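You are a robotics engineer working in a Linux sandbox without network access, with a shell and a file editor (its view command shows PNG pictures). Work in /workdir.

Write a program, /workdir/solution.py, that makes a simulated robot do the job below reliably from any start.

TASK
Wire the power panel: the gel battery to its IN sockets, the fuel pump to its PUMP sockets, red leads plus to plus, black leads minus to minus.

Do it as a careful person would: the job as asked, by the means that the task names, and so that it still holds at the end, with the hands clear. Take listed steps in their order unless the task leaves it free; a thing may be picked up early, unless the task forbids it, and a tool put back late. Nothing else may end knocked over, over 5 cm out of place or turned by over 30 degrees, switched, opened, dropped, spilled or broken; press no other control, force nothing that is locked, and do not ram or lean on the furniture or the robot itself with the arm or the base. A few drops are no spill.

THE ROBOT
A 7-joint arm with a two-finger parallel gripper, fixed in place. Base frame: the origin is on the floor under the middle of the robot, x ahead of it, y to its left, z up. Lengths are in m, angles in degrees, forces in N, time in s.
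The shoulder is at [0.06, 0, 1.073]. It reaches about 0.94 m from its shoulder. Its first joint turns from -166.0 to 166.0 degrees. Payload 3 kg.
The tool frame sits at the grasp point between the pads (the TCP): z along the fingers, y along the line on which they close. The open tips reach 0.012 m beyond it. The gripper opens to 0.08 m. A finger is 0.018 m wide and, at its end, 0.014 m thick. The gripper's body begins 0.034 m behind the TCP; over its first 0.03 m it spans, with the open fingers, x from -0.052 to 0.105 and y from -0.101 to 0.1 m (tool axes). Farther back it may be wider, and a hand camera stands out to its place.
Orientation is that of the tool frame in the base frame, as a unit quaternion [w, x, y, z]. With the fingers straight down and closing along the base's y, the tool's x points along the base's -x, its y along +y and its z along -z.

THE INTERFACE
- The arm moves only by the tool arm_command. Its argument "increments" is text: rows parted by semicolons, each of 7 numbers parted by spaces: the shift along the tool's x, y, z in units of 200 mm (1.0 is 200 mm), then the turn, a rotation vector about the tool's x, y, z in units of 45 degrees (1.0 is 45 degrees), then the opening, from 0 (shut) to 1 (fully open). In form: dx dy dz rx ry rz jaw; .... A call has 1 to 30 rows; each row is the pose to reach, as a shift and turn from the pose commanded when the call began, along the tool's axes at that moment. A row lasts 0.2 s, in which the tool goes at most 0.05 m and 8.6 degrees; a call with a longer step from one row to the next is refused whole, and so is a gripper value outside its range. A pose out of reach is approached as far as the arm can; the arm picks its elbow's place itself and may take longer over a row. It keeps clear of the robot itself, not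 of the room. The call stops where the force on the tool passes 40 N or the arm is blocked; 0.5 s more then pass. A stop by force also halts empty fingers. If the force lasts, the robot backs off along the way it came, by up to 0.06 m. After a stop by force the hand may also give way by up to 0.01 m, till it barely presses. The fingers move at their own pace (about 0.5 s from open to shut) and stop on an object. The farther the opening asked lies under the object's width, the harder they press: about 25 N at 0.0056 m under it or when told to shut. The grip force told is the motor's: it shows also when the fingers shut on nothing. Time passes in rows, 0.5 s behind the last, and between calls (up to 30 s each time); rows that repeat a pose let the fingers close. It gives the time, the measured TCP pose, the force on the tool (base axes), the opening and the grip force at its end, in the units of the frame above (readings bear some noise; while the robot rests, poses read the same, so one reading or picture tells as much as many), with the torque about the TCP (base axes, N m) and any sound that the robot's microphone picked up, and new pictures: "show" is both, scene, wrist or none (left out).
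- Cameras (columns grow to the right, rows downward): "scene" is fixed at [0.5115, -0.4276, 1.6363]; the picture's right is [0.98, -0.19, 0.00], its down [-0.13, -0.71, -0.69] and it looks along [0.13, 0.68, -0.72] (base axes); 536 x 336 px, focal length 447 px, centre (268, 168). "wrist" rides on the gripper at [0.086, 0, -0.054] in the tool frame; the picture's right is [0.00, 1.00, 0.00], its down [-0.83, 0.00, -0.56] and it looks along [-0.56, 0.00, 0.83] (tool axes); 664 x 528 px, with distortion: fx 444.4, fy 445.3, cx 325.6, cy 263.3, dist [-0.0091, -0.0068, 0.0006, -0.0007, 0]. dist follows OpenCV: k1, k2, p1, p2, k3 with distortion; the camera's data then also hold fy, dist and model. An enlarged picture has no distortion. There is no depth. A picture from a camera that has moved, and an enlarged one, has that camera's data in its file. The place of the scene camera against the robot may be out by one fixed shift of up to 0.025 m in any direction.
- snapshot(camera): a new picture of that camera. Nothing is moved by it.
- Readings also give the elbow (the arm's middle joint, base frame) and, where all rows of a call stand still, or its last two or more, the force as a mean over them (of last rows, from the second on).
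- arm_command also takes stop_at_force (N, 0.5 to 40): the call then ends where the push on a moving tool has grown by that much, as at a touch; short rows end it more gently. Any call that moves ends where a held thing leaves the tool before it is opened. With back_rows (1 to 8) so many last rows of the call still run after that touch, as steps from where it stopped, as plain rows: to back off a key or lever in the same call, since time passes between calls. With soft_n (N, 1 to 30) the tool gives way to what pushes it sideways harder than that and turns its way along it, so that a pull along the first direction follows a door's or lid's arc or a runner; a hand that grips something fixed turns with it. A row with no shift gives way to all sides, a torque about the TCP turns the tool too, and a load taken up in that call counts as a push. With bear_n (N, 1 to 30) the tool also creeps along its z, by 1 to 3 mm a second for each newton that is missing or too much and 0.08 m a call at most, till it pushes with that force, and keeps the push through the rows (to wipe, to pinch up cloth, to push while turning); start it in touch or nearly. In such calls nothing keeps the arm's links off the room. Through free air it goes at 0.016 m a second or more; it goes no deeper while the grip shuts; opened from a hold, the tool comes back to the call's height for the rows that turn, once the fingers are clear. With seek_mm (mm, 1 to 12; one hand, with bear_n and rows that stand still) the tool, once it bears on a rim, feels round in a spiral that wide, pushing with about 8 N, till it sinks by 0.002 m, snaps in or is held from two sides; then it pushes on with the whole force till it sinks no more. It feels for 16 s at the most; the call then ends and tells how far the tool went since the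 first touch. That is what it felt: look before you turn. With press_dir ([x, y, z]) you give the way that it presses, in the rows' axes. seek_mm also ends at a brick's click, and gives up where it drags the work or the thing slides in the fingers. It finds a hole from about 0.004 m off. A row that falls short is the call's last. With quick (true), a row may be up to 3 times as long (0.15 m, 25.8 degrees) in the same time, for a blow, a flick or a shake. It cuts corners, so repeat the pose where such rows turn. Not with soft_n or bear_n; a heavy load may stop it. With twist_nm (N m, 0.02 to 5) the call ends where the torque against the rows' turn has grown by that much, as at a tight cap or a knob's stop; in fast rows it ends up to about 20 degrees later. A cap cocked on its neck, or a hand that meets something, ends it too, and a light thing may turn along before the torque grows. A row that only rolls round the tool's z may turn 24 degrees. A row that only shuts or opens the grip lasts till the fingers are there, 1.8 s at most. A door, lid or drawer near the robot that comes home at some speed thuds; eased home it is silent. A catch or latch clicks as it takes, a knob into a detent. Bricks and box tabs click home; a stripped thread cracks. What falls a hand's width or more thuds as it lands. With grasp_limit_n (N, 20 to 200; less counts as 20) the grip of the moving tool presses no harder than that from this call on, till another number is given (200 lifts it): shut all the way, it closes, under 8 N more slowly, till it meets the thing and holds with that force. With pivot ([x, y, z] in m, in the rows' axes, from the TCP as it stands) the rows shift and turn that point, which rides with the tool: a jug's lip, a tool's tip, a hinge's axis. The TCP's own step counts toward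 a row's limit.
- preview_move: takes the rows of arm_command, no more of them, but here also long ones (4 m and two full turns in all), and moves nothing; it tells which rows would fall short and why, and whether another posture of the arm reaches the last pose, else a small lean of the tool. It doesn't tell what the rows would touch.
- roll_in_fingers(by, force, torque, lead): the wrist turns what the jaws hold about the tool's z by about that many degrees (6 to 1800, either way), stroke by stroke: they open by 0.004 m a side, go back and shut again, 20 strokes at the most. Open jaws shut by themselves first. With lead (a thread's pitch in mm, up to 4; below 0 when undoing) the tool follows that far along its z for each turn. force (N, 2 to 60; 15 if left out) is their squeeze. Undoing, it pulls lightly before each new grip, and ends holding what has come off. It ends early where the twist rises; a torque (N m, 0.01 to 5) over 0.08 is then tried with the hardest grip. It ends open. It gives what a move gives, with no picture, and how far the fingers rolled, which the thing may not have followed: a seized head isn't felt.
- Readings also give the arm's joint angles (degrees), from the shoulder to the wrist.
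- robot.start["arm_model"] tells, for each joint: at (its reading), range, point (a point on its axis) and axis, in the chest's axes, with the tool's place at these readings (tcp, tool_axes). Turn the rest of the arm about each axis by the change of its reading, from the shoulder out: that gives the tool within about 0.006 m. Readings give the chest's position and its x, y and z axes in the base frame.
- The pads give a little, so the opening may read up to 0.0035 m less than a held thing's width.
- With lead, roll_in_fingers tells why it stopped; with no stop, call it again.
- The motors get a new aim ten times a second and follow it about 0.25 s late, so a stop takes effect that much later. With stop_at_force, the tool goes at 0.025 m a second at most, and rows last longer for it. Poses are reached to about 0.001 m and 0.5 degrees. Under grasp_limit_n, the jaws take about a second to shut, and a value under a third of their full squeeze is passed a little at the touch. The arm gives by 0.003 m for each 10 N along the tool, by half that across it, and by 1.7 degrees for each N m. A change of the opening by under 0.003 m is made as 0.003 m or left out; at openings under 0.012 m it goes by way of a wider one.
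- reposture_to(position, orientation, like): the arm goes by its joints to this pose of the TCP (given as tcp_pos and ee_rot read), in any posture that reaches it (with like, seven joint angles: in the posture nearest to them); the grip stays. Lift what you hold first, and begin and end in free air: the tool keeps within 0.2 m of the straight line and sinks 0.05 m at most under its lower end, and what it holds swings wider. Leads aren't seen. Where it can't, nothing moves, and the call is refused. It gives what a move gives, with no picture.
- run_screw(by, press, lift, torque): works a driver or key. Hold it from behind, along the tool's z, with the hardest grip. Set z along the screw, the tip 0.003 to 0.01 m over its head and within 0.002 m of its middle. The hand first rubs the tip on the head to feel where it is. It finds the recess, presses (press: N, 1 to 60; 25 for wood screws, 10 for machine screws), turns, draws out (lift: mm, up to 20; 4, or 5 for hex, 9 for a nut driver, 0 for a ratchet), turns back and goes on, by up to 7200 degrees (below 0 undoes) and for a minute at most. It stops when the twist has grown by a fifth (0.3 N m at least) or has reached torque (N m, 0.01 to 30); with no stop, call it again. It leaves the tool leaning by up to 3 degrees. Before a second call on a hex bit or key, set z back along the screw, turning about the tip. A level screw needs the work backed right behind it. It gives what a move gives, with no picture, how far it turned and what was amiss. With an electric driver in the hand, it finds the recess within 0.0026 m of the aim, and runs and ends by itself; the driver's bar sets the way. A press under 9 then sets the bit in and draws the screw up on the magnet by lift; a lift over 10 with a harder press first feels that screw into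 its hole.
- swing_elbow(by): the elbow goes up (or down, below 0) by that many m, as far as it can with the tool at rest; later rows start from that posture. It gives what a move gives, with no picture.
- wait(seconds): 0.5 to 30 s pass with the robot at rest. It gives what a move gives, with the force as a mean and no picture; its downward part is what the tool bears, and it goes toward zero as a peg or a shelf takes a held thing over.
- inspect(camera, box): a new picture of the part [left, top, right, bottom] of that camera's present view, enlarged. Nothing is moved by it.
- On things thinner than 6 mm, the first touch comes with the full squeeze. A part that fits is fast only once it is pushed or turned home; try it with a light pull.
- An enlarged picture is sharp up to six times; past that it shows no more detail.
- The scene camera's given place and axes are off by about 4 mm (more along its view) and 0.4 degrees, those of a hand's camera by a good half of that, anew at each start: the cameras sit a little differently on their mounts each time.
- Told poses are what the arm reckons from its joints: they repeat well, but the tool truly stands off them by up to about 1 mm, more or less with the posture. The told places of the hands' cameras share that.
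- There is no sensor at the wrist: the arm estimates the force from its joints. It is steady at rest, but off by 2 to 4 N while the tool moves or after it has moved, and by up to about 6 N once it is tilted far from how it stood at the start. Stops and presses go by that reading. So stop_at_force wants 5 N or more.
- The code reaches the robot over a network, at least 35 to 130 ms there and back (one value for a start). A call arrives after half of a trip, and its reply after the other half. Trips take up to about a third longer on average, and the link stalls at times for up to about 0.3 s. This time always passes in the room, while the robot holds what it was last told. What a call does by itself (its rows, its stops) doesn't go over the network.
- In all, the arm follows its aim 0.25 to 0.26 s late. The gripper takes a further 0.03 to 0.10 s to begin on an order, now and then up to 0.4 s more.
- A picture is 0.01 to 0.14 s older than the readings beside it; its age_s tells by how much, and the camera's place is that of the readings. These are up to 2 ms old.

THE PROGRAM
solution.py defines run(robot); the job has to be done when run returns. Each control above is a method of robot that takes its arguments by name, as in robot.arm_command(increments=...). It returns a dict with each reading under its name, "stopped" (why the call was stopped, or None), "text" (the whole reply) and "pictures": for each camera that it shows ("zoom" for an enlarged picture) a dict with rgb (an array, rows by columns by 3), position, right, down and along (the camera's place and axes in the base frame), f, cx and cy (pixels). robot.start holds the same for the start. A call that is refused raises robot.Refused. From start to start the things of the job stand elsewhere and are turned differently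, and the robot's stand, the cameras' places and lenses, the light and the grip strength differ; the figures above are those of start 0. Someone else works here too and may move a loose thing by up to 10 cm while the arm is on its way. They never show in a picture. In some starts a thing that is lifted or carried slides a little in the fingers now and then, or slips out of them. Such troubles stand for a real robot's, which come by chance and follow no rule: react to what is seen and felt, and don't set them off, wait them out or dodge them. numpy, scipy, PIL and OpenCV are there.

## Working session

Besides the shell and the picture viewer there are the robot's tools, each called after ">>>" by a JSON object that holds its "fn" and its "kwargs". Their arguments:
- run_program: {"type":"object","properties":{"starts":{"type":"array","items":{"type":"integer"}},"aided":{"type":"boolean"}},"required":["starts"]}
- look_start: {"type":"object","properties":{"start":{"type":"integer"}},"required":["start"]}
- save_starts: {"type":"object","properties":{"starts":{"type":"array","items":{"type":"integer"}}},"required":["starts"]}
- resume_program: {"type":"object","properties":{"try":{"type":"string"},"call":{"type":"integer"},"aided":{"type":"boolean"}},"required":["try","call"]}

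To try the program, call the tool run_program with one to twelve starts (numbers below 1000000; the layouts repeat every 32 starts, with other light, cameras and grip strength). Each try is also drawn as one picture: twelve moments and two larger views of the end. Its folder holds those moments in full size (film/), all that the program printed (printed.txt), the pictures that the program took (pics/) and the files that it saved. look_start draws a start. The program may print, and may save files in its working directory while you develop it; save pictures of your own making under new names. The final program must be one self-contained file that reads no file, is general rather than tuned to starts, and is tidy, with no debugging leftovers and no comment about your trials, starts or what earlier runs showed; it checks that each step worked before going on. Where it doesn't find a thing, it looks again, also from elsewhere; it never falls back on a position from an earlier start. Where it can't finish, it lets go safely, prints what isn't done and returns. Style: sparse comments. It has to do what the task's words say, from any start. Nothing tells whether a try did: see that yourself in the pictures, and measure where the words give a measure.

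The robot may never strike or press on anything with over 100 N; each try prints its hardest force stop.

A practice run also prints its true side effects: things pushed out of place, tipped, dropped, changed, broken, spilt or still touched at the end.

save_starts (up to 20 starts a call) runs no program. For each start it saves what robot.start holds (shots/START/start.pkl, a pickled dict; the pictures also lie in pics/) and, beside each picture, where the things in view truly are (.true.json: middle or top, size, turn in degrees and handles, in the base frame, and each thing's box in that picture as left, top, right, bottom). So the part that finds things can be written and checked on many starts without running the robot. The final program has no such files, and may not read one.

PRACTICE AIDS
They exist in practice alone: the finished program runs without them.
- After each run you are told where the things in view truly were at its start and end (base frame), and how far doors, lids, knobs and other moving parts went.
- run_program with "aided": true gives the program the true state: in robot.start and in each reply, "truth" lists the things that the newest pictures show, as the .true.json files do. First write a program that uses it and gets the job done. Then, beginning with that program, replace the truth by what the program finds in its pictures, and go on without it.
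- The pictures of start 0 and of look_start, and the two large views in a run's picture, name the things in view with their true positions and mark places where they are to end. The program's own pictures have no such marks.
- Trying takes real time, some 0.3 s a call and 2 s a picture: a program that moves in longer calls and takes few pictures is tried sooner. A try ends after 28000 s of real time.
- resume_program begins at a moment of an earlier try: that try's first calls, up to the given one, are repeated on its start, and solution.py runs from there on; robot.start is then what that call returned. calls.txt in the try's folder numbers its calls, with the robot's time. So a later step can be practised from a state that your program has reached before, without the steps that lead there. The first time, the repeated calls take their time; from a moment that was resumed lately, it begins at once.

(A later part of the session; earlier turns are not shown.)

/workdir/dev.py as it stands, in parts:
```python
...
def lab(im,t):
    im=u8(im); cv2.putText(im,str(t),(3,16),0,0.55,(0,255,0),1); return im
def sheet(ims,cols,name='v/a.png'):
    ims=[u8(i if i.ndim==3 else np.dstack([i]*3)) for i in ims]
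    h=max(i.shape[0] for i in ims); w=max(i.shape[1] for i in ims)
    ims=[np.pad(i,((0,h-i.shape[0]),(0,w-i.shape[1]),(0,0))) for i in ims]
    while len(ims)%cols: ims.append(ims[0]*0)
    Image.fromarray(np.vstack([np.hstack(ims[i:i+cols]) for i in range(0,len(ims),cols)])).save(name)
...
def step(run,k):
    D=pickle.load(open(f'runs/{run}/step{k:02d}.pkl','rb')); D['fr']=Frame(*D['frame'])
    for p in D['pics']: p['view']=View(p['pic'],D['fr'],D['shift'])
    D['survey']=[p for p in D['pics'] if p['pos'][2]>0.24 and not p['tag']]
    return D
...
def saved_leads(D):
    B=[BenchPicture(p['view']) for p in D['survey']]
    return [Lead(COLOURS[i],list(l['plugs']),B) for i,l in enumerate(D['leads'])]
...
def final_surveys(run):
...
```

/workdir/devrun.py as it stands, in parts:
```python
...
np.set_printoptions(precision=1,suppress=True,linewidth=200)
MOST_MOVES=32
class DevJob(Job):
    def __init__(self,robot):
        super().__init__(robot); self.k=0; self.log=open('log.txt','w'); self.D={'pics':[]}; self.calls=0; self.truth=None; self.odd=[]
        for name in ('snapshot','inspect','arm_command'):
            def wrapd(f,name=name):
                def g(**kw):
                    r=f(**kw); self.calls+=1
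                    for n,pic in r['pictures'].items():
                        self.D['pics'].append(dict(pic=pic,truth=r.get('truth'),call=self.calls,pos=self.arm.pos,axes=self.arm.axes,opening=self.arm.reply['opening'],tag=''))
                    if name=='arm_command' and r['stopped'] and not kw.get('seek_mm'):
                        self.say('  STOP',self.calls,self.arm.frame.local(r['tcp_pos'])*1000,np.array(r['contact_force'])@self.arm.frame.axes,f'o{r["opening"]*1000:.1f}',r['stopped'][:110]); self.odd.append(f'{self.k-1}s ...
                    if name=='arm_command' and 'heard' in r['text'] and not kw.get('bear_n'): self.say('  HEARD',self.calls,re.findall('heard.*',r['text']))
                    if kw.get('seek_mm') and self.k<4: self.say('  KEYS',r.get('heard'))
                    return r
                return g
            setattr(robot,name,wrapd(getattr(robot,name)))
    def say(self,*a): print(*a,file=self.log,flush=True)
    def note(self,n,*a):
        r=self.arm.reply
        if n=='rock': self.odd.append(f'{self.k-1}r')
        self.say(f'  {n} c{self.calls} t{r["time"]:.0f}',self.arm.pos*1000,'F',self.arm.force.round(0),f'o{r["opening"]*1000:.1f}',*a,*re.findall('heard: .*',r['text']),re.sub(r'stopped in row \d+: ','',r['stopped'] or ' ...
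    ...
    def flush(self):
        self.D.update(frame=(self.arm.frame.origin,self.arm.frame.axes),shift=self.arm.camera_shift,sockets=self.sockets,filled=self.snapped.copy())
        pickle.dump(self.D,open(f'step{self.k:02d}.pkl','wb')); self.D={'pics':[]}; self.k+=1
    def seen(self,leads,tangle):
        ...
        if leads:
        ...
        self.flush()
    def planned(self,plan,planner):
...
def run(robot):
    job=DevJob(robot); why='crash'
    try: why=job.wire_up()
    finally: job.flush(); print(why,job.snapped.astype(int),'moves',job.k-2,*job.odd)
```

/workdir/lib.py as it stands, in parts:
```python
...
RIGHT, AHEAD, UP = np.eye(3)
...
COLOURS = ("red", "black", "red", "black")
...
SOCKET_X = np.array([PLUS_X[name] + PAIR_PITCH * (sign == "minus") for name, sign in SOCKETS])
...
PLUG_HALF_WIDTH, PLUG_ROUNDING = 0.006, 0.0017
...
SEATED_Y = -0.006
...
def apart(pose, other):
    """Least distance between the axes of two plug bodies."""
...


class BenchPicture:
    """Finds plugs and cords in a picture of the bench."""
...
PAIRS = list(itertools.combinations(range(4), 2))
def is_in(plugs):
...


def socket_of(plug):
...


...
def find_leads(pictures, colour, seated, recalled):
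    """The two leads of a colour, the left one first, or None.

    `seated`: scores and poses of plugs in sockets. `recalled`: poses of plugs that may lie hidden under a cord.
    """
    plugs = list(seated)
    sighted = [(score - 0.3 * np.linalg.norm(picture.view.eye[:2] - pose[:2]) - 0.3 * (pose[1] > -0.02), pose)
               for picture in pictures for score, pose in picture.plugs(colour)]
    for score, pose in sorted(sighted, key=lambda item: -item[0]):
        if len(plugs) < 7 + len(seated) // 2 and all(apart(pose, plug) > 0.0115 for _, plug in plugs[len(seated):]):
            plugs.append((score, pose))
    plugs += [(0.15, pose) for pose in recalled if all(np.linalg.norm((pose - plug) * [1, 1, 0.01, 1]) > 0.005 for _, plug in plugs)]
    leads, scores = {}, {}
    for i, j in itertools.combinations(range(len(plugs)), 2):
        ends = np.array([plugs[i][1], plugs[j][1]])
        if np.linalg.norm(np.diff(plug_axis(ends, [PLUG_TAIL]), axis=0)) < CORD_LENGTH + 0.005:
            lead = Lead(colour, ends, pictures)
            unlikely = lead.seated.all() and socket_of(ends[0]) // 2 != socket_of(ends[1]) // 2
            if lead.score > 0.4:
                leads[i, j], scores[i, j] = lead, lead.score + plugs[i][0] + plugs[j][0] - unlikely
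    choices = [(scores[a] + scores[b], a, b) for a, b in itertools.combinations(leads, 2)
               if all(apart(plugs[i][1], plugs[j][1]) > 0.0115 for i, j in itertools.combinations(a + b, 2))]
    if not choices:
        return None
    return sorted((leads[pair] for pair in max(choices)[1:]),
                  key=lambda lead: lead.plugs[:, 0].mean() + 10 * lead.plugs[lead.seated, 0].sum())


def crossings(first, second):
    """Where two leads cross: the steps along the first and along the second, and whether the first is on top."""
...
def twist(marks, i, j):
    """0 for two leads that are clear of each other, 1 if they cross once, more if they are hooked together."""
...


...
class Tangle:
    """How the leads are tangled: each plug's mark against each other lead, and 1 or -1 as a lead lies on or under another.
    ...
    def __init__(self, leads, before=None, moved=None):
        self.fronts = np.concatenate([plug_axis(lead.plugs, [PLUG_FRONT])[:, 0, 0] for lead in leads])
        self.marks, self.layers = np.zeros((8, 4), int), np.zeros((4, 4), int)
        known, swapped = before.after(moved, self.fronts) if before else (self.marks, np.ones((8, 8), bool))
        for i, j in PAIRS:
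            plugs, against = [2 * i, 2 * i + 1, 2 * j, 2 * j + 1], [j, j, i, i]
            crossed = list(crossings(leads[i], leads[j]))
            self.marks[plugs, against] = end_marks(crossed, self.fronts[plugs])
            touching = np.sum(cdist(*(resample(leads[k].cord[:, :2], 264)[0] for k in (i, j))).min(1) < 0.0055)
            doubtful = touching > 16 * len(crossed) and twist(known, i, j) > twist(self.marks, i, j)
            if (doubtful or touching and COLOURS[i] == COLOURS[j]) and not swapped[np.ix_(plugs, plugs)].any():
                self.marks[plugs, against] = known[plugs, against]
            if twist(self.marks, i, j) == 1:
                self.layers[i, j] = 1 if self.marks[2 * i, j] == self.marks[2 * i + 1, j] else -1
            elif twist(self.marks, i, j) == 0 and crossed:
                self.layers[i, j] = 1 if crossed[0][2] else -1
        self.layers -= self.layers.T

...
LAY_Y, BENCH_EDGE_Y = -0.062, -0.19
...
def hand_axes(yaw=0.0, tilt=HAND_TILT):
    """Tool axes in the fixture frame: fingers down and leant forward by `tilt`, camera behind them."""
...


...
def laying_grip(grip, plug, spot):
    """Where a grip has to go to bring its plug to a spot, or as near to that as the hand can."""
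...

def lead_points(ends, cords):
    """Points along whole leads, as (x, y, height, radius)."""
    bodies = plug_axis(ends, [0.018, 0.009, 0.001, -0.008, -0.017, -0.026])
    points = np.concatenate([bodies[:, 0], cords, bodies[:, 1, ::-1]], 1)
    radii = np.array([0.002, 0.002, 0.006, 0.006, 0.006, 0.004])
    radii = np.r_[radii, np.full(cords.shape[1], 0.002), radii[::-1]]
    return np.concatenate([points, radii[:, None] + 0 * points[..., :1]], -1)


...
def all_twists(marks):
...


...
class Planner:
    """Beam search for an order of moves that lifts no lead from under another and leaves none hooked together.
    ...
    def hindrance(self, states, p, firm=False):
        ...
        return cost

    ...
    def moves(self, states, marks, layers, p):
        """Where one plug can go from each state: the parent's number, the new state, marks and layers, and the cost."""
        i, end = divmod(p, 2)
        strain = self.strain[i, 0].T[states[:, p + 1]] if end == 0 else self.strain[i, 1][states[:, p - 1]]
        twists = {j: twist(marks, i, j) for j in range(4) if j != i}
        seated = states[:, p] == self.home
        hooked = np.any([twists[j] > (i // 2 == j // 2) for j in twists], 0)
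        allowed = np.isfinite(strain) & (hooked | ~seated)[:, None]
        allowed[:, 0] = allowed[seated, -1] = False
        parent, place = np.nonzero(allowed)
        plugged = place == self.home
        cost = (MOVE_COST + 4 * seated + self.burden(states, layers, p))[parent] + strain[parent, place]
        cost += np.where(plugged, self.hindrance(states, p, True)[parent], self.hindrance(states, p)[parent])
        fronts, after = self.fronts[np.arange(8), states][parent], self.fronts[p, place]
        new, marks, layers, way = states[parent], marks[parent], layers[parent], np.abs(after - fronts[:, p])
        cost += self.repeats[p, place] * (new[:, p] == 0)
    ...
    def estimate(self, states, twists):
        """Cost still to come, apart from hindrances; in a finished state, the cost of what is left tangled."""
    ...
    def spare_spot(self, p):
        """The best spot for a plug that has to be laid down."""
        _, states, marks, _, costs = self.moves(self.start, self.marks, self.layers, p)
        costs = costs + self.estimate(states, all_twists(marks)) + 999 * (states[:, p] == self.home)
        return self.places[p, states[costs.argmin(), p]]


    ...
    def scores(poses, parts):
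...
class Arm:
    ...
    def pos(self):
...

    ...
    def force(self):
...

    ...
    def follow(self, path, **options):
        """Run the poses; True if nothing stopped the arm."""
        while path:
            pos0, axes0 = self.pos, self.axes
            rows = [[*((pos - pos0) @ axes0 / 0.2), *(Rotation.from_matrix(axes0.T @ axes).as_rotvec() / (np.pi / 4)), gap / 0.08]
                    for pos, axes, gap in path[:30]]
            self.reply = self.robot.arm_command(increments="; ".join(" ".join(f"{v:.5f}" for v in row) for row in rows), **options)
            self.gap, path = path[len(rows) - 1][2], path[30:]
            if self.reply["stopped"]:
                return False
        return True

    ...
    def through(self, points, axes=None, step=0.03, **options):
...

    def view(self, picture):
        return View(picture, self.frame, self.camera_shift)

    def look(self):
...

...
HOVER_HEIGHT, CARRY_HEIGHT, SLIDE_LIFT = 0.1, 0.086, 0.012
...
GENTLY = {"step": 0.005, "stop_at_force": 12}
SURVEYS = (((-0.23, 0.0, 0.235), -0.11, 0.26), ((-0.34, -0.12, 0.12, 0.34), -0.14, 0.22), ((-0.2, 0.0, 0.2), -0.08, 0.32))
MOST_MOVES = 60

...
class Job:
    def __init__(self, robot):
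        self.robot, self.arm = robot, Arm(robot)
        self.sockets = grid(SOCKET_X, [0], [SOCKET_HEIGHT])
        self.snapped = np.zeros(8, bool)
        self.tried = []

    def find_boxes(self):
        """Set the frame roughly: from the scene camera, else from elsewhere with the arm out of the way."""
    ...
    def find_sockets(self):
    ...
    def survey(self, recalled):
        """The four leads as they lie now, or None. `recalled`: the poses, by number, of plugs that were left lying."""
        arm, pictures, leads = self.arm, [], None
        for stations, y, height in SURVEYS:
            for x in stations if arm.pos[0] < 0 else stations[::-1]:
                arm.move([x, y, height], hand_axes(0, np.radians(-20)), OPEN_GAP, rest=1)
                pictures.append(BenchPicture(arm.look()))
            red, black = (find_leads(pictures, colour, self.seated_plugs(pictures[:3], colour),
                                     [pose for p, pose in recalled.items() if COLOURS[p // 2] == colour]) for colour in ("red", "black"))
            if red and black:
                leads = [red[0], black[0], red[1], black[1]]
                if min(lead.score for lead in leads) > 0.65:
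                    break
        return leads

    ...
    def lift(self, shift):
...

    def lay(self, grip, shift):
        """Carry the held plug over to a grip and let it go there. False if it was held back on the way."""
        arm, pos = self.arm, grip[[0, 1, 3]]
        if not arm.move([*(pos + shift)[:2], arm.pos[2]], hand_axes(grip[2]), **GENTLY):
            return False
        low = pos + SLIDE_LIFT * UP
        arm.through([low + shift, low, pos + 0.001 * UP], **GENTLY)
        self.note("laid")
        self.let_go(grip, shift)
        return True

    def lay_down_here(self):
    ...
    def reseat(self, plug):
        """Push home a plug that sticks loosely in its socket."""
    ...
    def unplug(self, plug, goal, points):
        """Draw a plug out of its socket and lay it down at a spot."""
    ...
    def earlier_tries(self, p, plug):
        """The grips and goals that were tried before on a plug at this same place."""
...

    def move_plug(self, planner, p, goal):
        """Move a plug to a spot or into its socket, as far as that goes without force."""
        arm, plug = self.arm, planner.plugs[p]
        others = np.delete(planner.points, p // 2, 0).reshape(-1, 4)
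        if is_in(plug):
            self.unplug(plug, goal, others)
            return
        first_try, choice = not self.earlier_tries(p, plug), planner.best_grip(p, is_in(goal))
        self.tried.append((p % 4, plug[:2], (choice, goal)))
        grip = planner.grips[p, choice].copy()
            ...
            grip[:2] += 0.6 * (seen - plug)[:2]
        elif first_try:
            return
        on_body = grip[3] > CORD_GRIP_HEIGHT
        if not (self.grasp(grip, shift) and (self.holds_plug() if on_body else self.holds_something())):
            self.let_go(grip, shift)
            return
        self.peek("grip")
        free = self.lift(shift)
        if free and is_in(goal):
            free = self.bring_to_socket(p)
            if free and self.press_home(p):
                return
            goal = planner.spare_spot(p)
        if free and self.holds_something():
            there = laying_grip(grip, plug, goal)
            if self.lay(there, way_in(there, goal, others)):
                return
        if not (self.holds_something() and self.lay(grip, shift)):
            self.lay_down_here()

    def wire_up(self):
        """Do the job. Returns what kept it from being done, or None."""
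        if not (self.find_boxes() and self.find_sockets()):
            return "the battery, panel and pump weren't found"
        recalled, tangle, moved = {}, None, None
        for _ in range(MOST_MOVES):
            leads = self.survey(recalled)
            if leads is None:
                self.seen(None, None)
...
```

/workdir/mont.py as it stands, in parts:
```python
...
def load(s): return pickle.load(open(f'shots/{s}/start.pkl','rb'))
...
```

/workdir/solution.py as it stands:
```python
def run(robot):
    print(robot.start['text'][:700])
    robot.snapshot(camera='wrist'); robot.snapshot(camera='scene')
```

```bash
cd /workdir && cp final_014.py solution.py; python3 - <<'E'
L=[l.split() for l in open('runs/014_start1027/calls.txt')]
s=''.join(l[3][0] for l in L); import re
t=[float(l[1]) for l in L]
for m in re.finditer('(?<=s)a{2,}(?:ia+)?s',s):
    a,b=m.span()
    print(a+1,' '.join(f'{t[i]-t[i-1]:.1f}' for i in range(a,min(b+6,len(s))) if s[i]=='a'),end=' | ')
E
```

```text
21 1.2 1.8 0.9 3.8 4.0 3.8 0.9 1.6 2.0 2.0 2.0 6.7 | 37 1.5 1.7 1.0 3.8 4.5 3.8 1.0 1.7 2.0 2.1 2.0 7.1 | 53 1.2 1.8 1.0 3.6 1.5 3.6 1.7 1.6 2.1 2.0 2.0 6.7 | 69 1.2 1.8 1.0 3.5 3.2 3.7 0.9 1.6 2.0 2.0 2.0 6.8 | 93 1.4 1.7 1.0 3.8 3.1 3.8 1.2 1.7 1.9 2.2 2.2 7.9 | 109 1.2 1.8 1.0 3.8 2.8 3.7 1.0 1.6 1.9 2.0 2.1 7.1 | 125 1.2 2.0 1.0 3.8 3.9 3.8 1.0 2.2 2.3 2.0 2.1 8.9 | 141 1.5 1.8 1.0 3.7 1.8 3.7 1.0 1.6 2.0 2.1 2.2 9.0 | 157 1.3 1.7 1.0 3.8 4.8 3.8 0.9 1.6 2.1 2.2 2.2 8.3 | 173 1.2 1.8 1.0 3.7 4.8 3.8 1.0 1.6 2.1 2.0 2.1 8.3 | 189 1.3 1.7 1.0 3.8 3.9 1.0 1.5 5.2 1.4 1.1 2.0 2.0 2.1 5.9 | 208 1.2 2.0 0.9 3.8 3.4 3.6 1.0 1.7 2.6 2.2 2.0 7.7 | 224 1.3 1.7 1.4 3.6 4.8 3.5 1.0 1.6 1.9 2.0 2.0 6.4 | 240 1.2 1.8 0.9 3.6 5.4 3.5 0.8 1.6 2.1 2.0 2.1 7.2 | 256 1.2 1.8 1.0 3.7 1.4 0.8 1.0 1.5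 2.0 2.0 2.0 6.8 | 272 1.3 1.7 0.8 3.8 5.0 3.6 1.0 1.6 1.9 2.2 2.2 7.8 | 288 1.2 1.7 1.0 3.8 2.0 3.7 1.0 1.6 2.0 2.0 2.1 7.1 | 304 1.2 1.8 0.9 3.8 3.6 3.8 1.0 1.6 2.0 2.2 2.0 7.4 | 320 1.3 1.7 1.0 3.8 3.3 3.8 1.0 1.6 2.5 2.0 2.1 8.4 | 336 1.2 1.7 1.0 3.6 4.4 0.7 1.0 1.6 2.0 2.1 2.0 7.3 | 352 1.2 1.8 1.0 3.8 6.5 1.0 1.5 5.2 1.0 1.2 1.9 2.2 2.0 7.0 | 371 1.2 1.8 1.0 3.7 3.8 3.8 1.0 1.5 2.2 2.1 2.0 8.0 | 387 1.3 1.7 1.4 3.8 3.8 3.8 0.9 1.6 2.1 2.0 2.1 7.4 | 403 1.4 1.8 0.9 3.8 4.2 3.8 0.9 1.6 2.2 2.0 2.1 7.1 | 419 1.2 1.8 1.0 3.7 1.6 3.8 1.0 1.5 2.0 2.0 2.0 7.3 | 435 1.2 1.8 0.9 1.0 1.7 2.4 2.1 2.0 7.4 | 448 1.2 1.8 1.1 0.8 1.6 2.3 2.2 2.1 8.7 | 461 1.3 1.7 1.0 3.8 5.0 3.7 1.0 1.6 1.9 2.0 2.0 8.0 | 477 1.4 1.8 0.9 3.8 3.6 3.8 1.0 1.5 2.2 2.2 2.0 8.2 | 493 1.3 1.7 1.0 3.8 4.6 3.9 1.0 1.5 2.0 2.0 2.0 7.0 | 509 1.2 1.8 1.0 3.7 4.2 3.8 1.0 1.5 3.0 2.8 2.0 7.9 | 525 1.2 1.8 1.0 3.7 5.6 3.8 1.0 1.5 2.0 2.1 2.0 5.3 | 541 1.2 1.8 1.0 3.7 3.4 3.9 0.9 1.6 2.0 2.2 2.1 6.1 | 557 1.2 1.8 1.0 3.7 3.0 3.8 0.9 1.6 2.0 2.1 2.0 6.1 | 581 1.4 1.8 1.0 3.7 4.2 3.8 1.0 1.5 2.0 2.1 2.2 5.2 | 
```

```bash
cd /workdir && cat > solution.py <<'E'
def run(robot):
    print(robot.start['text'][:800])
    robot.snapshot(camera='wrist'); robot.snapshot(camera='scene')
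E
```

```text
(no output)
```

>>> {"fn": "resume_program", "kwargs": {"try": "014_start1027", "call": 261}}

```text
start 1027: the program ran to its end; ended at 501 s after 2 calls; force stops 1, the hardest at 40 N; side effects: pp red plug1a is still touched; picture: runs/019_start1027/film.png
truly, at the start (base frame, m): red lead middle [0.221, 0.359, 0.819]; red plug middle [0.216, 0.458, 0.826], turned -36.0 degrees; red plug middle [0.316, 0.385, 0.826], turned -36.0 degrees; black lead middle [0.477, 0.183, 0.823]; black plug middle [0.494, 0.28, 0.826], turned -49.0 degrees; black plug middle [0.575, 0.186, 0.826], turned -48.0 degrees; red lead middle [0.512, 0.149, 0.824]; red plug middle [0.517, 0.248, 0.826], turned -41.0 degrees; red plug middle [0.61, 0.165, 0.826], turned -42.0 degrees; black lead middle [0.651, -0.005, 0.822]; black plug middle [0.607, 0.083, 0.826], turned -12.0 degrees; black plug middle [0.728, 0.056, 0.826], turned -12.0 degrees
truly, at the end (base frame, m): red lead middle [0.225, 0.414, 0.854]; red plug middle [0.225, 0.471, 0.895], turned -50.0 degrees; red plug middle [0.303, 0.484, 0.826], turned -22.0 degrees; black lead middle [0.328, 0.349, 0.824]; black plug middle [0.361, 0.415, 0.826], turned -66.0 degrees; black plug middle [0.402, 0.387, 0.826], turned -28.0 degrees; red lead middle [0.337, 0.324, 0.827]; red plug middle [0.338, 0.421, 0.828], turned -41.0 degrees; red plug middle [0.454, 0.299, 0.826], turned -103.0 degrees; black lead middle [0.647, 0.037, 0.84]; black plug middle [0.606, 0.083, 0.826], turned -22.0 degrees; black plug middle [0.744, 0.126, 0.868], turned -44.0 degrees; pinion gear middle [0.364, 0.773, 0.824], turned -45.0 degrees; clutch shoe middle [0.404, 0.752, 0.822], turned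 -6.0 degrees; clutch shoe middle [0.386, 0.772, 0.822], turned -9.0 degrees; clutch nut middle [0.363, 0.794, 0.83], turned -35.0 degrees
truly, parts that move: bench scale tare button slides from 0 (shut) to 2 (open) mm: -0 at the start, -0 to -0 on the way, -0 at the end
time: 500.4
tcp_pos: [0.2138, 0.4614, 0.9052]
ee_rot: [0.174, -0.332, 0.925, 0.062]
contact_force: [1.2, -1.4, 0.7]
moment: [0.13, -0.04, 0.06]
opening: 0.0112
grip_force: 36.2
joint angles: [163.6, -64.4, -89.6, 143.4, -96.5, 69.4, 92.7]
elbow: [0.3572, -0.001, 1.2101]
out of reach, approached as far as the arm can: row 1 (row 1: joint 1 at its end (1 is at the shoulder); short by 0.004 m and 0.0 degrees)
joints allow a turn about the tool's z of: [20.0, -300.0]
chest position: [-0.0001, 0.0001, 1.073]
chest axes: [[1.0, 0.0, 0.0], [0.0, 1.0, 0.0], [0.0, 0.0, 1.0]]
stops so far: 1, the hardest at 40 N
```

```bash
cd /workdir && cp final_014.py solution.py; python3 - <<'E'
from dev import *
fs=sorted(glob.glob('runs/014_start1027/film/*.png'))
ims=[lab(cv2.resize(np.array(Image.open(f).convert('RGB')),(400,250)),f[-12:]) for f in fs[:11]+sorted(glob.glob('runs/019_start1027/film/*.png'))[-1:]]
sheet(ims,4)
s=pickle.load(open('shots/3/start.pkl','rb')); print([k for k in s]); print(s['arm_model'])
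E
```

```text
['stopped', 'text', 'time', 'tcp_pos', 'ee_rot', 'contact_force', 'moment', 'opening', 'grip_force', 'joint angles', 'elbow', 'chest position', 'chest axes', 'pictures', 'arm_model']
{'at': [28.73, -18.13, 2.29, 119.43, 0.73, 78.65, 30.8], 'range': [[-164.0, 164.0], [-99.0, 99.0], [-164.0, 164.0], [6.0, 174.0], [-164.0, 164.0], [-33.0, 179.0], [-209.0, 119.0]], 'point': [[0.06, 0.0, 0.0], [0.06, 0.0, 0.0], [-0.0263, -0.0473, 0.3003], [0.0409, -0.0067, 0.326], [0.3778, 0.195, 0.3316], [0.3778, 0.195, 0.3316], [0.4535, 0.2401, 0.2247]], 'axis': [[0.0, 0.0, 1.0], [-0.4806, 0.8769, 0.0], [-0.273, -0.1496, 0.9503], [-0.5136, 0.858, -0.0125], [0.8426, 0.5015, -0.196], [-0.5114, 0.8593, 0.0001], [0.0007, 0.0005, -1.0]], 'slides': [False, False, False, False, False, False, False], 'tcp': [0.4536, 0.2402, 0.1247], 'tool_axes': [[-1.0, 0.0007, -0.0007], [0.0007, 1.0, 0.0005], [0.0007, 0.0005, -1.0]]}
```

View /workdir/v/a.png

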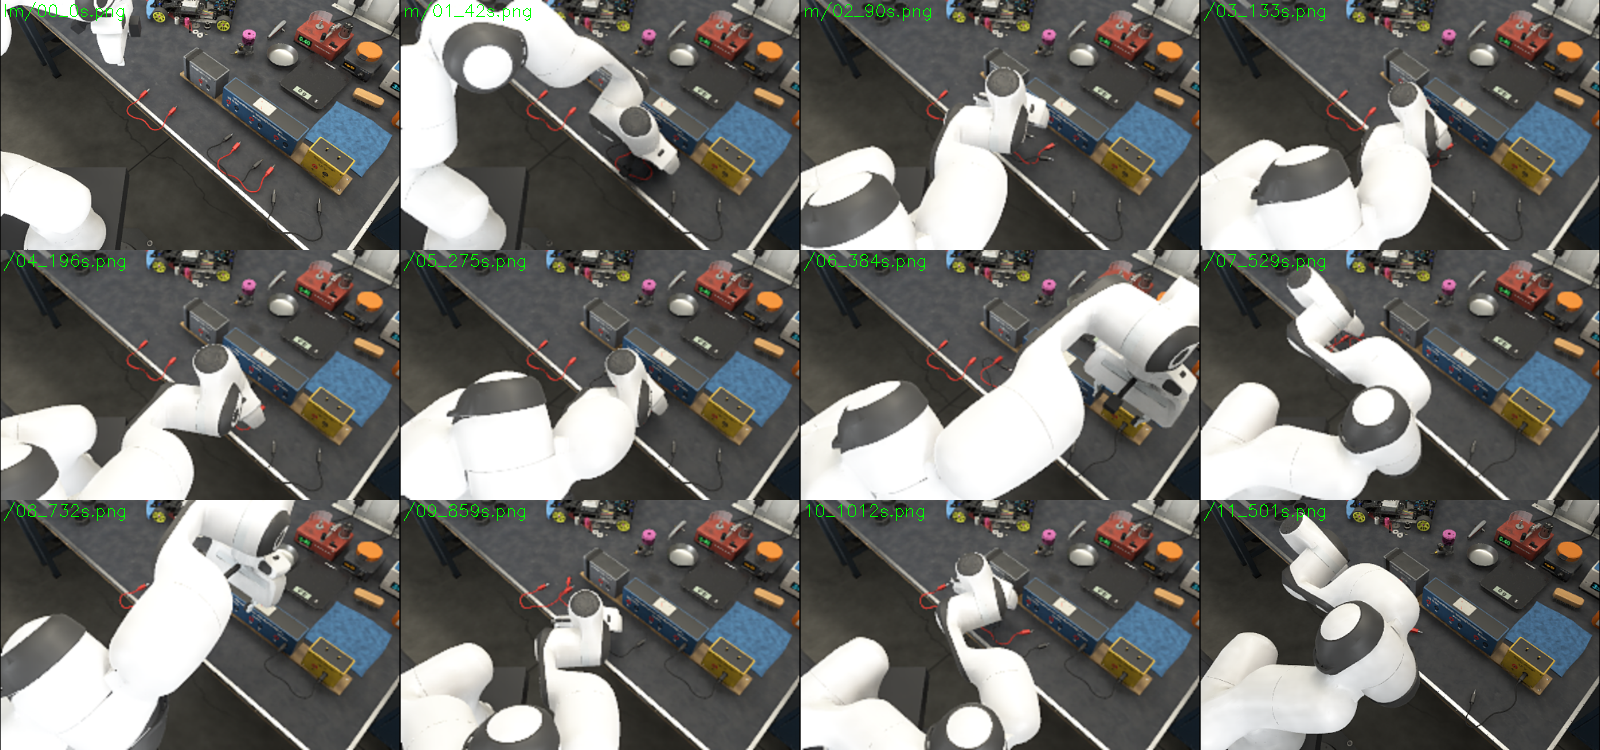

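```bash
cd /workdir && python3 - <<'E'
p='src/m_arm.py'; s=open(p).read()
s=s.replace('''        """Run the poses; True if nothing stopped the arm."""''','''        """Run the poses; True if the arm wasn't stopped and didn't fall short."""''')
s=s.replace('''            self.gap, path = path[len(rows) - 1][2], path[30:]
            if self.reply["stopped"]:
                return False
''','''            (pos, _, self.gap), path = path[len(rows) - 1], path[30:]
            if self.reply["stopped"] or np.linalg.norm(self.pos - pos) > 0.008:
                return False
''')
s=s.replace('''    def view(self, picture):''','''    def raise_elbow(self):
        """Undo the sideways drift of the elbow, which would bring the forearm low and the joints to their ends."""
        if abs(self.reply["joint angles"][2]) > 20:
            with contextlib.suppress(self.robot.Refused):
                self.reply = self.robot.swing_elbow(by=0.3)

    def view(self, picture):''')
open(p,'w').write(s)

p='src/f_lead.py'; s=open(p).read()
s=s.replace('''            if lead.score > 0.4:
                leads[i, j], scores[i, j] = lead, lead.score + plugs[i][0] + plugs[j][0] - unlikely
''','''            leads[i, j], scores[i, j] = lead, lead.score + plugs[i][0] + plugs[j][0] - unlikely
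''')
s=s.replace('''    choices = [(scores[a] + scores[b], a, b) for a, b in itertools.combinations(leads, 2)
               if all(apart(plugs[i][1], plugs[j][1]) > 0.0115 for i, j in itertools.combinations(a + b, 2))]
''','''    distinct = [[apart(pose, other) > 0.0115 for _, other in plugs] for _, pose in plugs]
    choices = [(scores[a] + scores[b], a, b) for a, b in itertools.combinations(leads, 2)
               if all(distinct[i][j] for i, j in itertools.combinations(a + b, 2))]
''')
s=s.replace('''        self.marks, self.layers = np.zeros((8, 4), int), np.zeros((4, 4), int)
''','''        self.marks, self.layers, self.crossed = np.zeros((8, 4), int), np.zeros((4, 4), int), {}
''')
s=s.replace('''            crossed = list(crossings(leads[i], leads[j]))
''','''            crossed = self.crossed[i, j] = list(crossings(leads[i], leads[j]))
''')
s+='''
    def knot(self, leads, stalled):
        """Two leads that swapping plugs won't part, the one that is nearer to its sockets first; or None."""
        done, knots = [lead.seated.all() for lead in leads], []
        for i, j in PAIRS:
            turns, crossed = twist(self.marks, i, j), len(self.crossed[i, j])
            bearable = 2 if i // 2 == j // 2 else 0 if done[i] or done[j] else 1
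            if (turns > bearable or stalled and crossed) and not (done[i] and done[j]):
                knots.append((turns - bearable, crossed, i, j))
        ways = [np.abs(lead.plugs[:, 0] - sockets).mean() - lead.seated.sum() for lead, sockets in zip(leads, SOCKET_X.reshape(4, 2))]
        return sorted(max(knots)[2:], key=ways.__getitem__) if knots else None
'''
open(p,'w').write(s)

p='src/g_plan.py'; s=open(p).read()
s=s.replace('''        hooked = np.any([twists[j] > (i // 2 == j // 2) for j in twists], 0)
''','''        side_done = (states[:, i // 2 * 4:][:, :4] == self.home).all(1)
        hooked = np.any([twists[j] > (i // 2 == j // 2) for j in twists], 0) & ~side_done
''')
s+='''
    def anchoring_move(self, i):
        """The next move that plugs a lead in, whatever it drags along."""
        gaps = SOCKET_X[2 * i:2 * i + 2] - self.plugs[2 * i:2 * i + 2, 0][::-1]
        costs = {p: self.hindrance(self.start, p, True)[0] + (max(0.08 - gap, 0) / 0.04) ** 2
                 for p, gap in zip((2 * i, 2 * i + 1), gaps * [-1, 1]) if not is_in(self.plugs[p])}
        p = min(costs, key=costs.get)
        return p, self.places[p, -1] if self.hindrance(self.start, p, True)[0] < 8 else self.spare_spot(p)

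    def drawing_move(self, i, anchor):
        """The plug by which to draw a lead out of one that is plugged in, where to lay it, and how far to draw it first."""
        way = 1 if anchor < 2 else -1
        p, turning_x = 2 * i + (way > 0), SOCKET_X[2 * anchor + (way > 0)] + 0.39 * way
        costs = sum(self.spot_risk[j, self.start[0, 2 * j], self.start[0, 2 * j + 1], p, 1:-1] for j in range(4) if j != i)
        spot = 1 + np.argmin(costs + ((self.places[p, 1:-1, 0] - turning_x + 0.14 * way) / 0.06) ** 4)
        return p, self.places[p, spot], np.array([turning_x, -0.09, -0.6 * way, PLUG_HALF_WIDTH])
'''
s=s.replace('''        costs = costs + self.estimate(states, all_twists(marks)) + 999 * (states[:, p] == self.home)
        return self.places[p, states[costs.argmin(), p]]
''','''        costs = np.where(states[:, p] < self.home, costs + self.estimate(states, all_twists(marks)), np.inf)
        return self.places[p, states[costs.argmin(), p]] if np.isfinite(costs).any() else spot_before(self.plugs[p])
''')
s=s.replace('''def lead_points(''','''def spot_before(plug):
    return np.array([plug[0], LAY_Y, 0, PLUG_HALF_WIDTH])


def lead_points(''')
open(p,'w').write(s)

p='src/n_job.py'; s=open(p).read()
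s=s.replace('MOST_MOVES = 60','MOST_MOVES, PATIENCE = 70, 14')
s=s.replace('''        """The four leads as they lie now, or None. `recalled`: the poses, by number, of plugs that were left lying."""''','''        """The four leads as they lie now, or None. `recalled`: numbers and poses of the plugs as they were left."""''')
s=s.replace('''                pictures.append(BenchPicture(arm.look()))
            red, black''','''                pictures.append(BenchPicture(arm.look()))
                arm.raise_elbow()
            red, black''')
s=s.replace('''[pose for p, pose in recalled.items() if COLOURS[p // 2] == colour]''','''[pose for p, pose in recalled if COLOURS[p // 2] == colour and not is_in(pose)]''')
s=s.replace('''                if min(lead.score for lead in leads) > 0.65:''','''                if all(lead.score > 0.65 or lead.seated.all() for lead in leads):''')
s=s.replace('''        arm.through([low + shift, low, pos + 0.001 * UP], **GENTLY)
        self.note("laid")
''','''        arm.through([low + shift, low, pos + 0.001 * UP], **GENTLY)
        self.note("laid")
        if arm.pos[2] > low[2] + 0.015:
            return False
''')
s=s.replace('''    def move_plug(self, planner, p, goal):
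        """Move a plug to a spot or into its socket, as far as that goes without force."""''','''    def move_plug(self, planner, p, goal, via=None):
        """Move a plug to a spot or into its socket, as far as that goes without force; first to the pose `via`, if given."""''')
s=s.replace('''        free = self.lift(shift)
''','''        free = self.lift(shift)
        if free and via is not None:
            there = laying_grip(grip, plug, via)
            free = arm.move([*there[:2], CARRY_HEIGHT], hand_axes(there[2]), **GENTLY)
            self.note("via")
''')
a=s.index('    def wire_up')
s=s[:a]+'''    def next_move(self, planner, leads, tangle):
        """The arguments of the next move, or None. Of two leads in a knot, one is plugged in and the other drawn out of it."""
        if self.knot is None or self.idle > PATIENCE:
            self.knot = tangle.knot(leads, self.idle > PATIENCE)
            self.idle = 0 if self.knot else self.idle
        if self.knot is None:
            plan = planner.plan()
            self.planned(plan, planner)
            return plan[0] if plan else None
        anchor, other = self.knot
        self.note("knot", self.knot)
        if not leads[anchor].seated.all():
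            return planner.anchoring_move(anchor)
        for p in 2 * other + np.flatnonzero(leads[other].seated):
            return p, spot_before(planner.plugs[p])
        self.knot = None
        return planner.drawing_move(other, anchor)

    def wire_up(self):
        """Do the job. Returns what kept it from being done, or None."""
        if not (self.find_boxes() and self.find_sockets()):
            return "the battery, panel and pump weren't found"
        recalled, tangle, moved, most_in = [], None, None, 0
        for _ in range(MOST_MOVES):
            leads = self.survey(recalled)
            if leads is None:
                self.seen(None, None)
                return "the four leads weren't all found"
            plugs, tangle = np.concatenate([lead.plugs for lead in leads]), Tangle(leads, tangle, moved)
            self.seen(leads, tangle)
            recalled = list(enumerate(plugs))
            sockets = {p: socket_of(plugs[p]) for p in np.flatnonzero(is_in(plugs))}
            self.snapped &= np.isin(np.arange(8), [socket for p, socket in sockets.items() if plugs[p, 1] > SEATED_Y - 0.003])
            self.idle, most_in = (self.idle + 1) * (self.snapped.sum() <= most_in), max(most_in, self.snapped.sum())
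            astray = [p for p, socket in sockets.items() if socket != p]
            unsure = [p for p, socket in sockets.items() if not self.snapped[socket]]
            if astray:
                moved = astray[0]
                self.unplug(plugs[moved], spot_before(plugs[moved]), np.zeros((0, 4)))
            elif unsure:
                moved = unsure[0]
                self.reseat(plugs[moved])
            elif self.snapped.all():
                return None
            else:
                planner = Planner(leads, tangle, [self.earlier_tries(p, plugs[p]) for p in range(8)])
                move = self.next_move(planner, leads, tangle)
                if move is None:
                    return "no way was found to move the leads"
                self.move_plug(planner, *move)
                recalled.append(move[:2])
                moved, tangle = move[0], tangle if len(move) == 2 else None
        return "the plugs couldn't be got in"
'''
s=s.replace('''        self.tried = []
''','''        self.tried, self.knot, self.idle = [], None, 0
''')
open(p,'w').write(s)
p='devrun.py'; s=open(p).read()
s=s.replace("MOST_MOVES=32","MOST_MOVES=40")
s=s.replace("        if n=='rock'","        if n=='knot': self.odd.append(f'{self.k-1}k')\n        if n=='rock'")
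s=s.replace("for name in ('snapshot','inspect','arm_command'):","self.j=[]\n        for name in ('snapshot','inspect','arm_command','swing_elbow'):")
s=s.replace("                    if kw.get('seek_mm') and self.k<4: self.say('  KEYS',r.get('heard'))\n","""                    if name=='swing_elbow': self.say('  SWING',self.arm.reply['joint angles'],r['joint angles'],r['stopped']); self.odd.append(f'{self.k}sw')
                    if name=='arm_command':
                        self.j.append([self.k,*r['joint angles']])
                        if 'out of reach' in r['text']: self.say('  SHORT',self.calls,r['joint angles'],re.findall('out of reach.*',r['text'])); self.odd.append(f'{self.k-1}short')
""")
s=s.replace("finally: job.flush();","finally: job.flush(); np.save('joints.npy',job.j);")
open(p,'w').write(s)
E
./mk.sh; cat lib.py devrun.py > solution.py; python3 - <<'E'
from dev import *
for k in range(3):
    D=step('015_start3',k); L=saved_leads(D); T=Tangle(L); P=Planner(L,T,[[]]*8); kn=T.knot(L,False); print(kn, P.anchoring_move(kn[0]) if k<2 else P.drawing_move(kn[1],kn[0]))
fr,S=final_surveys('014_start1025'); B=[BenchPicture(v) for v in S[-1][:3]]
t=time.time(); r=find_leads(B,'black',[(1,np.array([x,SEATED_Y,0,0.048])) for x in (0.129,0.264)],[]); print(time.time()-t,[(l.plugs[:,:2].round(3).tolist(),l.score) for l in r])
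E
```

```text
[2, 1] (5, array([ 0.23 , -0.006,  0.   ,  0.048]))
[2, 1] (4, array([ 0.095, -0.006,  0.   ,  0.048]))
[2, 1] (2, array([-0.16 , -0.062,  0.   ,  0.006]), array([-0.295, -0.09 ,  0.6  ,  0.006]))
1.2124080657958984 [([[-0.12, -0.064], [-0.041, -0.06]], 0.9599896669387817), ([[0.129, -0.006], [0.264, -0.006]], 0.27924990775440584)]
```

```bash
cd /workdir && ls && wc -l src/*.py && cat mk.sh final.sh devrun.py
```

```text
S0.npy
base0.py
cam0.py
dev.py
devrun.py
e1.py
e2.py
e3.py
e4.py
e5.py
exp1.py
exp2.py
final.sh
final_014.py
held.pkl
lg.sh
lg2.sh
lib.py
mk.sh
mont.py
old_job.py
pics
runs
sheet.py
shifts.npy
shots
solution.py
src
src_009
src_010b
src_011b
src_013
start0
state.pkl
t0.py
t1.py
t10.py
t11.py
t12.py
t13.py
t14.py
t2.py
t3.py
t4.py
t5.py
t6.py
t7.py
t8.py
t9.py
t_cross.py
t_lead.py
t_plan.py
t_plug.py
t_seat.py
v
   26 src/a_head.py
   81 src/b_cam.py
   47 src/c_fix.py
   83 src/d_ring.py
  159 src/e_plug.py
  242 src/f_lead.py
  339 src/g_plan.py
   42 src/h_held.py
   78 src/m_arm.py
  298 src/n_job.py
   16 src/z_run.py
 1411 total
#!/bin/bash
cd /workdir; cat src/[a-x]_*.py > lib.py
#!/bin/bash
# build the final program (no development hooks) as $1
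cd /workdir; python3 - "$1" <<'P'
import glob,re,sys
parts=[open(f).read().strip('\n') for f in sorted(glob.glob('src/[a-z]_*.py'))]
s='\n\n\n'.join(parts)+'\n'
s=''.join(l for l in s.splitlines(True) if not re.match(r'\s*self\.(note|peek|seen|planned)\(',l))
compile(s,'x','exec'); open(sys.argv[1],'w').write(s)
P


import pickle,re,os
np.set_printoptions(precision=1,suppress=True,linewidth=200)
MOST_MOVES=40
class DevJob(Job):
    def __init__(self,robot):
        super().__init__(robot); self.k=0; self.log=open('log.txt','w'); self.D={'pics':[]}; self.calls=0; self.truth=None; self.odd=[]
        self.j=[]
        for name in ('snapshot','inspect','arm_command','swing_elbow'):
            def wrapd(f,name=name):
                def g(**kw):
                    r=f(**kw); self.calls+=1
                    for n,pic in r['pictures'].items():
                        self.D['pics'].append(dict(pic=pic,truth=r.get('truth'),call=self.calls,pos=self.arm.pos,axes=self.arm.axes,opening=self.arm.reply['opening'],tag=''))
                    if name=='arm_command' and r['stopped'] and not kw.get('seek_mm'):
                        self.say('  STOP',self.calls,self.arm.frame.local(r['tcp_pos'])*1000,np.array(r['contact_force'])@self.arm.frame.axes,f'o{r["opening"]*1000:.1f}',r['stopped'][:110]); self.odd.append(f'{self.k-1}stop')
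                    if name=='arm_command' and 'heard' in r['text'] and not kw.get('bear_n'): self.say('  HEARD',self.calls,re.findall('heard.*',r['text']))
                    if name=='swing_elbow': self.say('  SWING',self.arm.reply['joint angles'],r['joint angles'],r['stopped']); self.odd.append(f'{self.k}sw')
                    if name=='arm_command':
                        self.j.append([self.k,*r['joint angles']])
                        if 'out of reach' in r['text']: self.say('  SHORT',self.calls,r['joint angles'],re.findall('out of reach.*',r['text'])); self.odd.append(f'{self.k-1}short')
                    return r
                return g
            setattr(robot,name,wrapd(getattr(robot,name)))
    def say(self,*a): print(*a,file=self.log,flush=True)
    def note(self,n,*a):
        r=self.arm.reply
        if n=='knot': self.odd.append(f'{self.k-1}k')
        if n=='rock': self.odd.append(f'{self.k-1}r')
        self.say(f'  {n} c{self.calls} t{r["time"]:.0f}',self.arm.pos*1000,'F',self.arm.force.round(0),f'o{r["opening"]*1000:.1f}',*a,*re.findall('heard: .*',r['text']),re.sub(r'stopped in row \d+: ','',r['stopped'] or '')[:28])
    def peek(self,tag):
        if tag=='failed': self.odd.append(f'{self.k-1}nosnap')
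        self.arm.zoom(self.arm.pos-0.005*UP); self.D['pics'][-1]['tag']=tag
    def flush(self):
        self.D.update(frame=(self.arm.frame.origin,self.arm.frame.axes),shift=self.arm.camera_shift,sockets=self.sockets,filled=self.snapped.copy())
        pickle.dump(self.D,open(f'step{self.k:02d}.pkl','wb')); self.D={'pics':[]}; self.k+=1
    def seen(self,leads,tangle):
        if self.k==0: self.say('sockets',((self.sockets-grid(SOCKET_X.ravel(),[0],[SOCKET_HEIGHT]))[:,[0,2]]*1000).ravel())
        self.D['leads']=leads and [dict(plugs=l.plugs,cord=l.cord,score=l.score) for l in leads]
        if leads:
            self.D.update(marks=tangle.marks,layers=tangle.layers)
            self.say(f'STEP {self.k} c{self.calls}',' | '.join(' '.join(f'in{q[1]*1000:.0f}' if q[3]>0.01 else f'{q[0]*1000:.0f},{q[1]*1000:.0f},{np.degrees(q[2]):.0f}' for q in l.plugs)+f' ({l.score:.2f})' for l in leads),'T'+''.join(map(str,all_twists(tangle.marks))),*[f'{i}/{j}' for i,j in np.argwhere(tangle.layers>0)])
        else: self.say(f'STEP {self.k} c{self.calls} NOT FOUND')
        self.flush()
    def planned(self,plan,planner):
        if self.k==1: self.odd.append(f'plan{len(plan)}')
        self.say(' plan',' '.join(f"{'rb'[p//2%2]}{p//2}{'LR'[p%2]}"+('!' if q[3]>0.01 else f"@{q[0]*100:.0f}") for p,q in plan),f'cost {planner.cost:.1f}')
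def run(robot):
    job=DevJob(robot); why='crash'
    try: why=job.wire_up()
    finally: job.flush(); np.save('joints.npy',job.j); print(why,job.snapped.astype(int),'moves',job.k-2,*job.odd)
```

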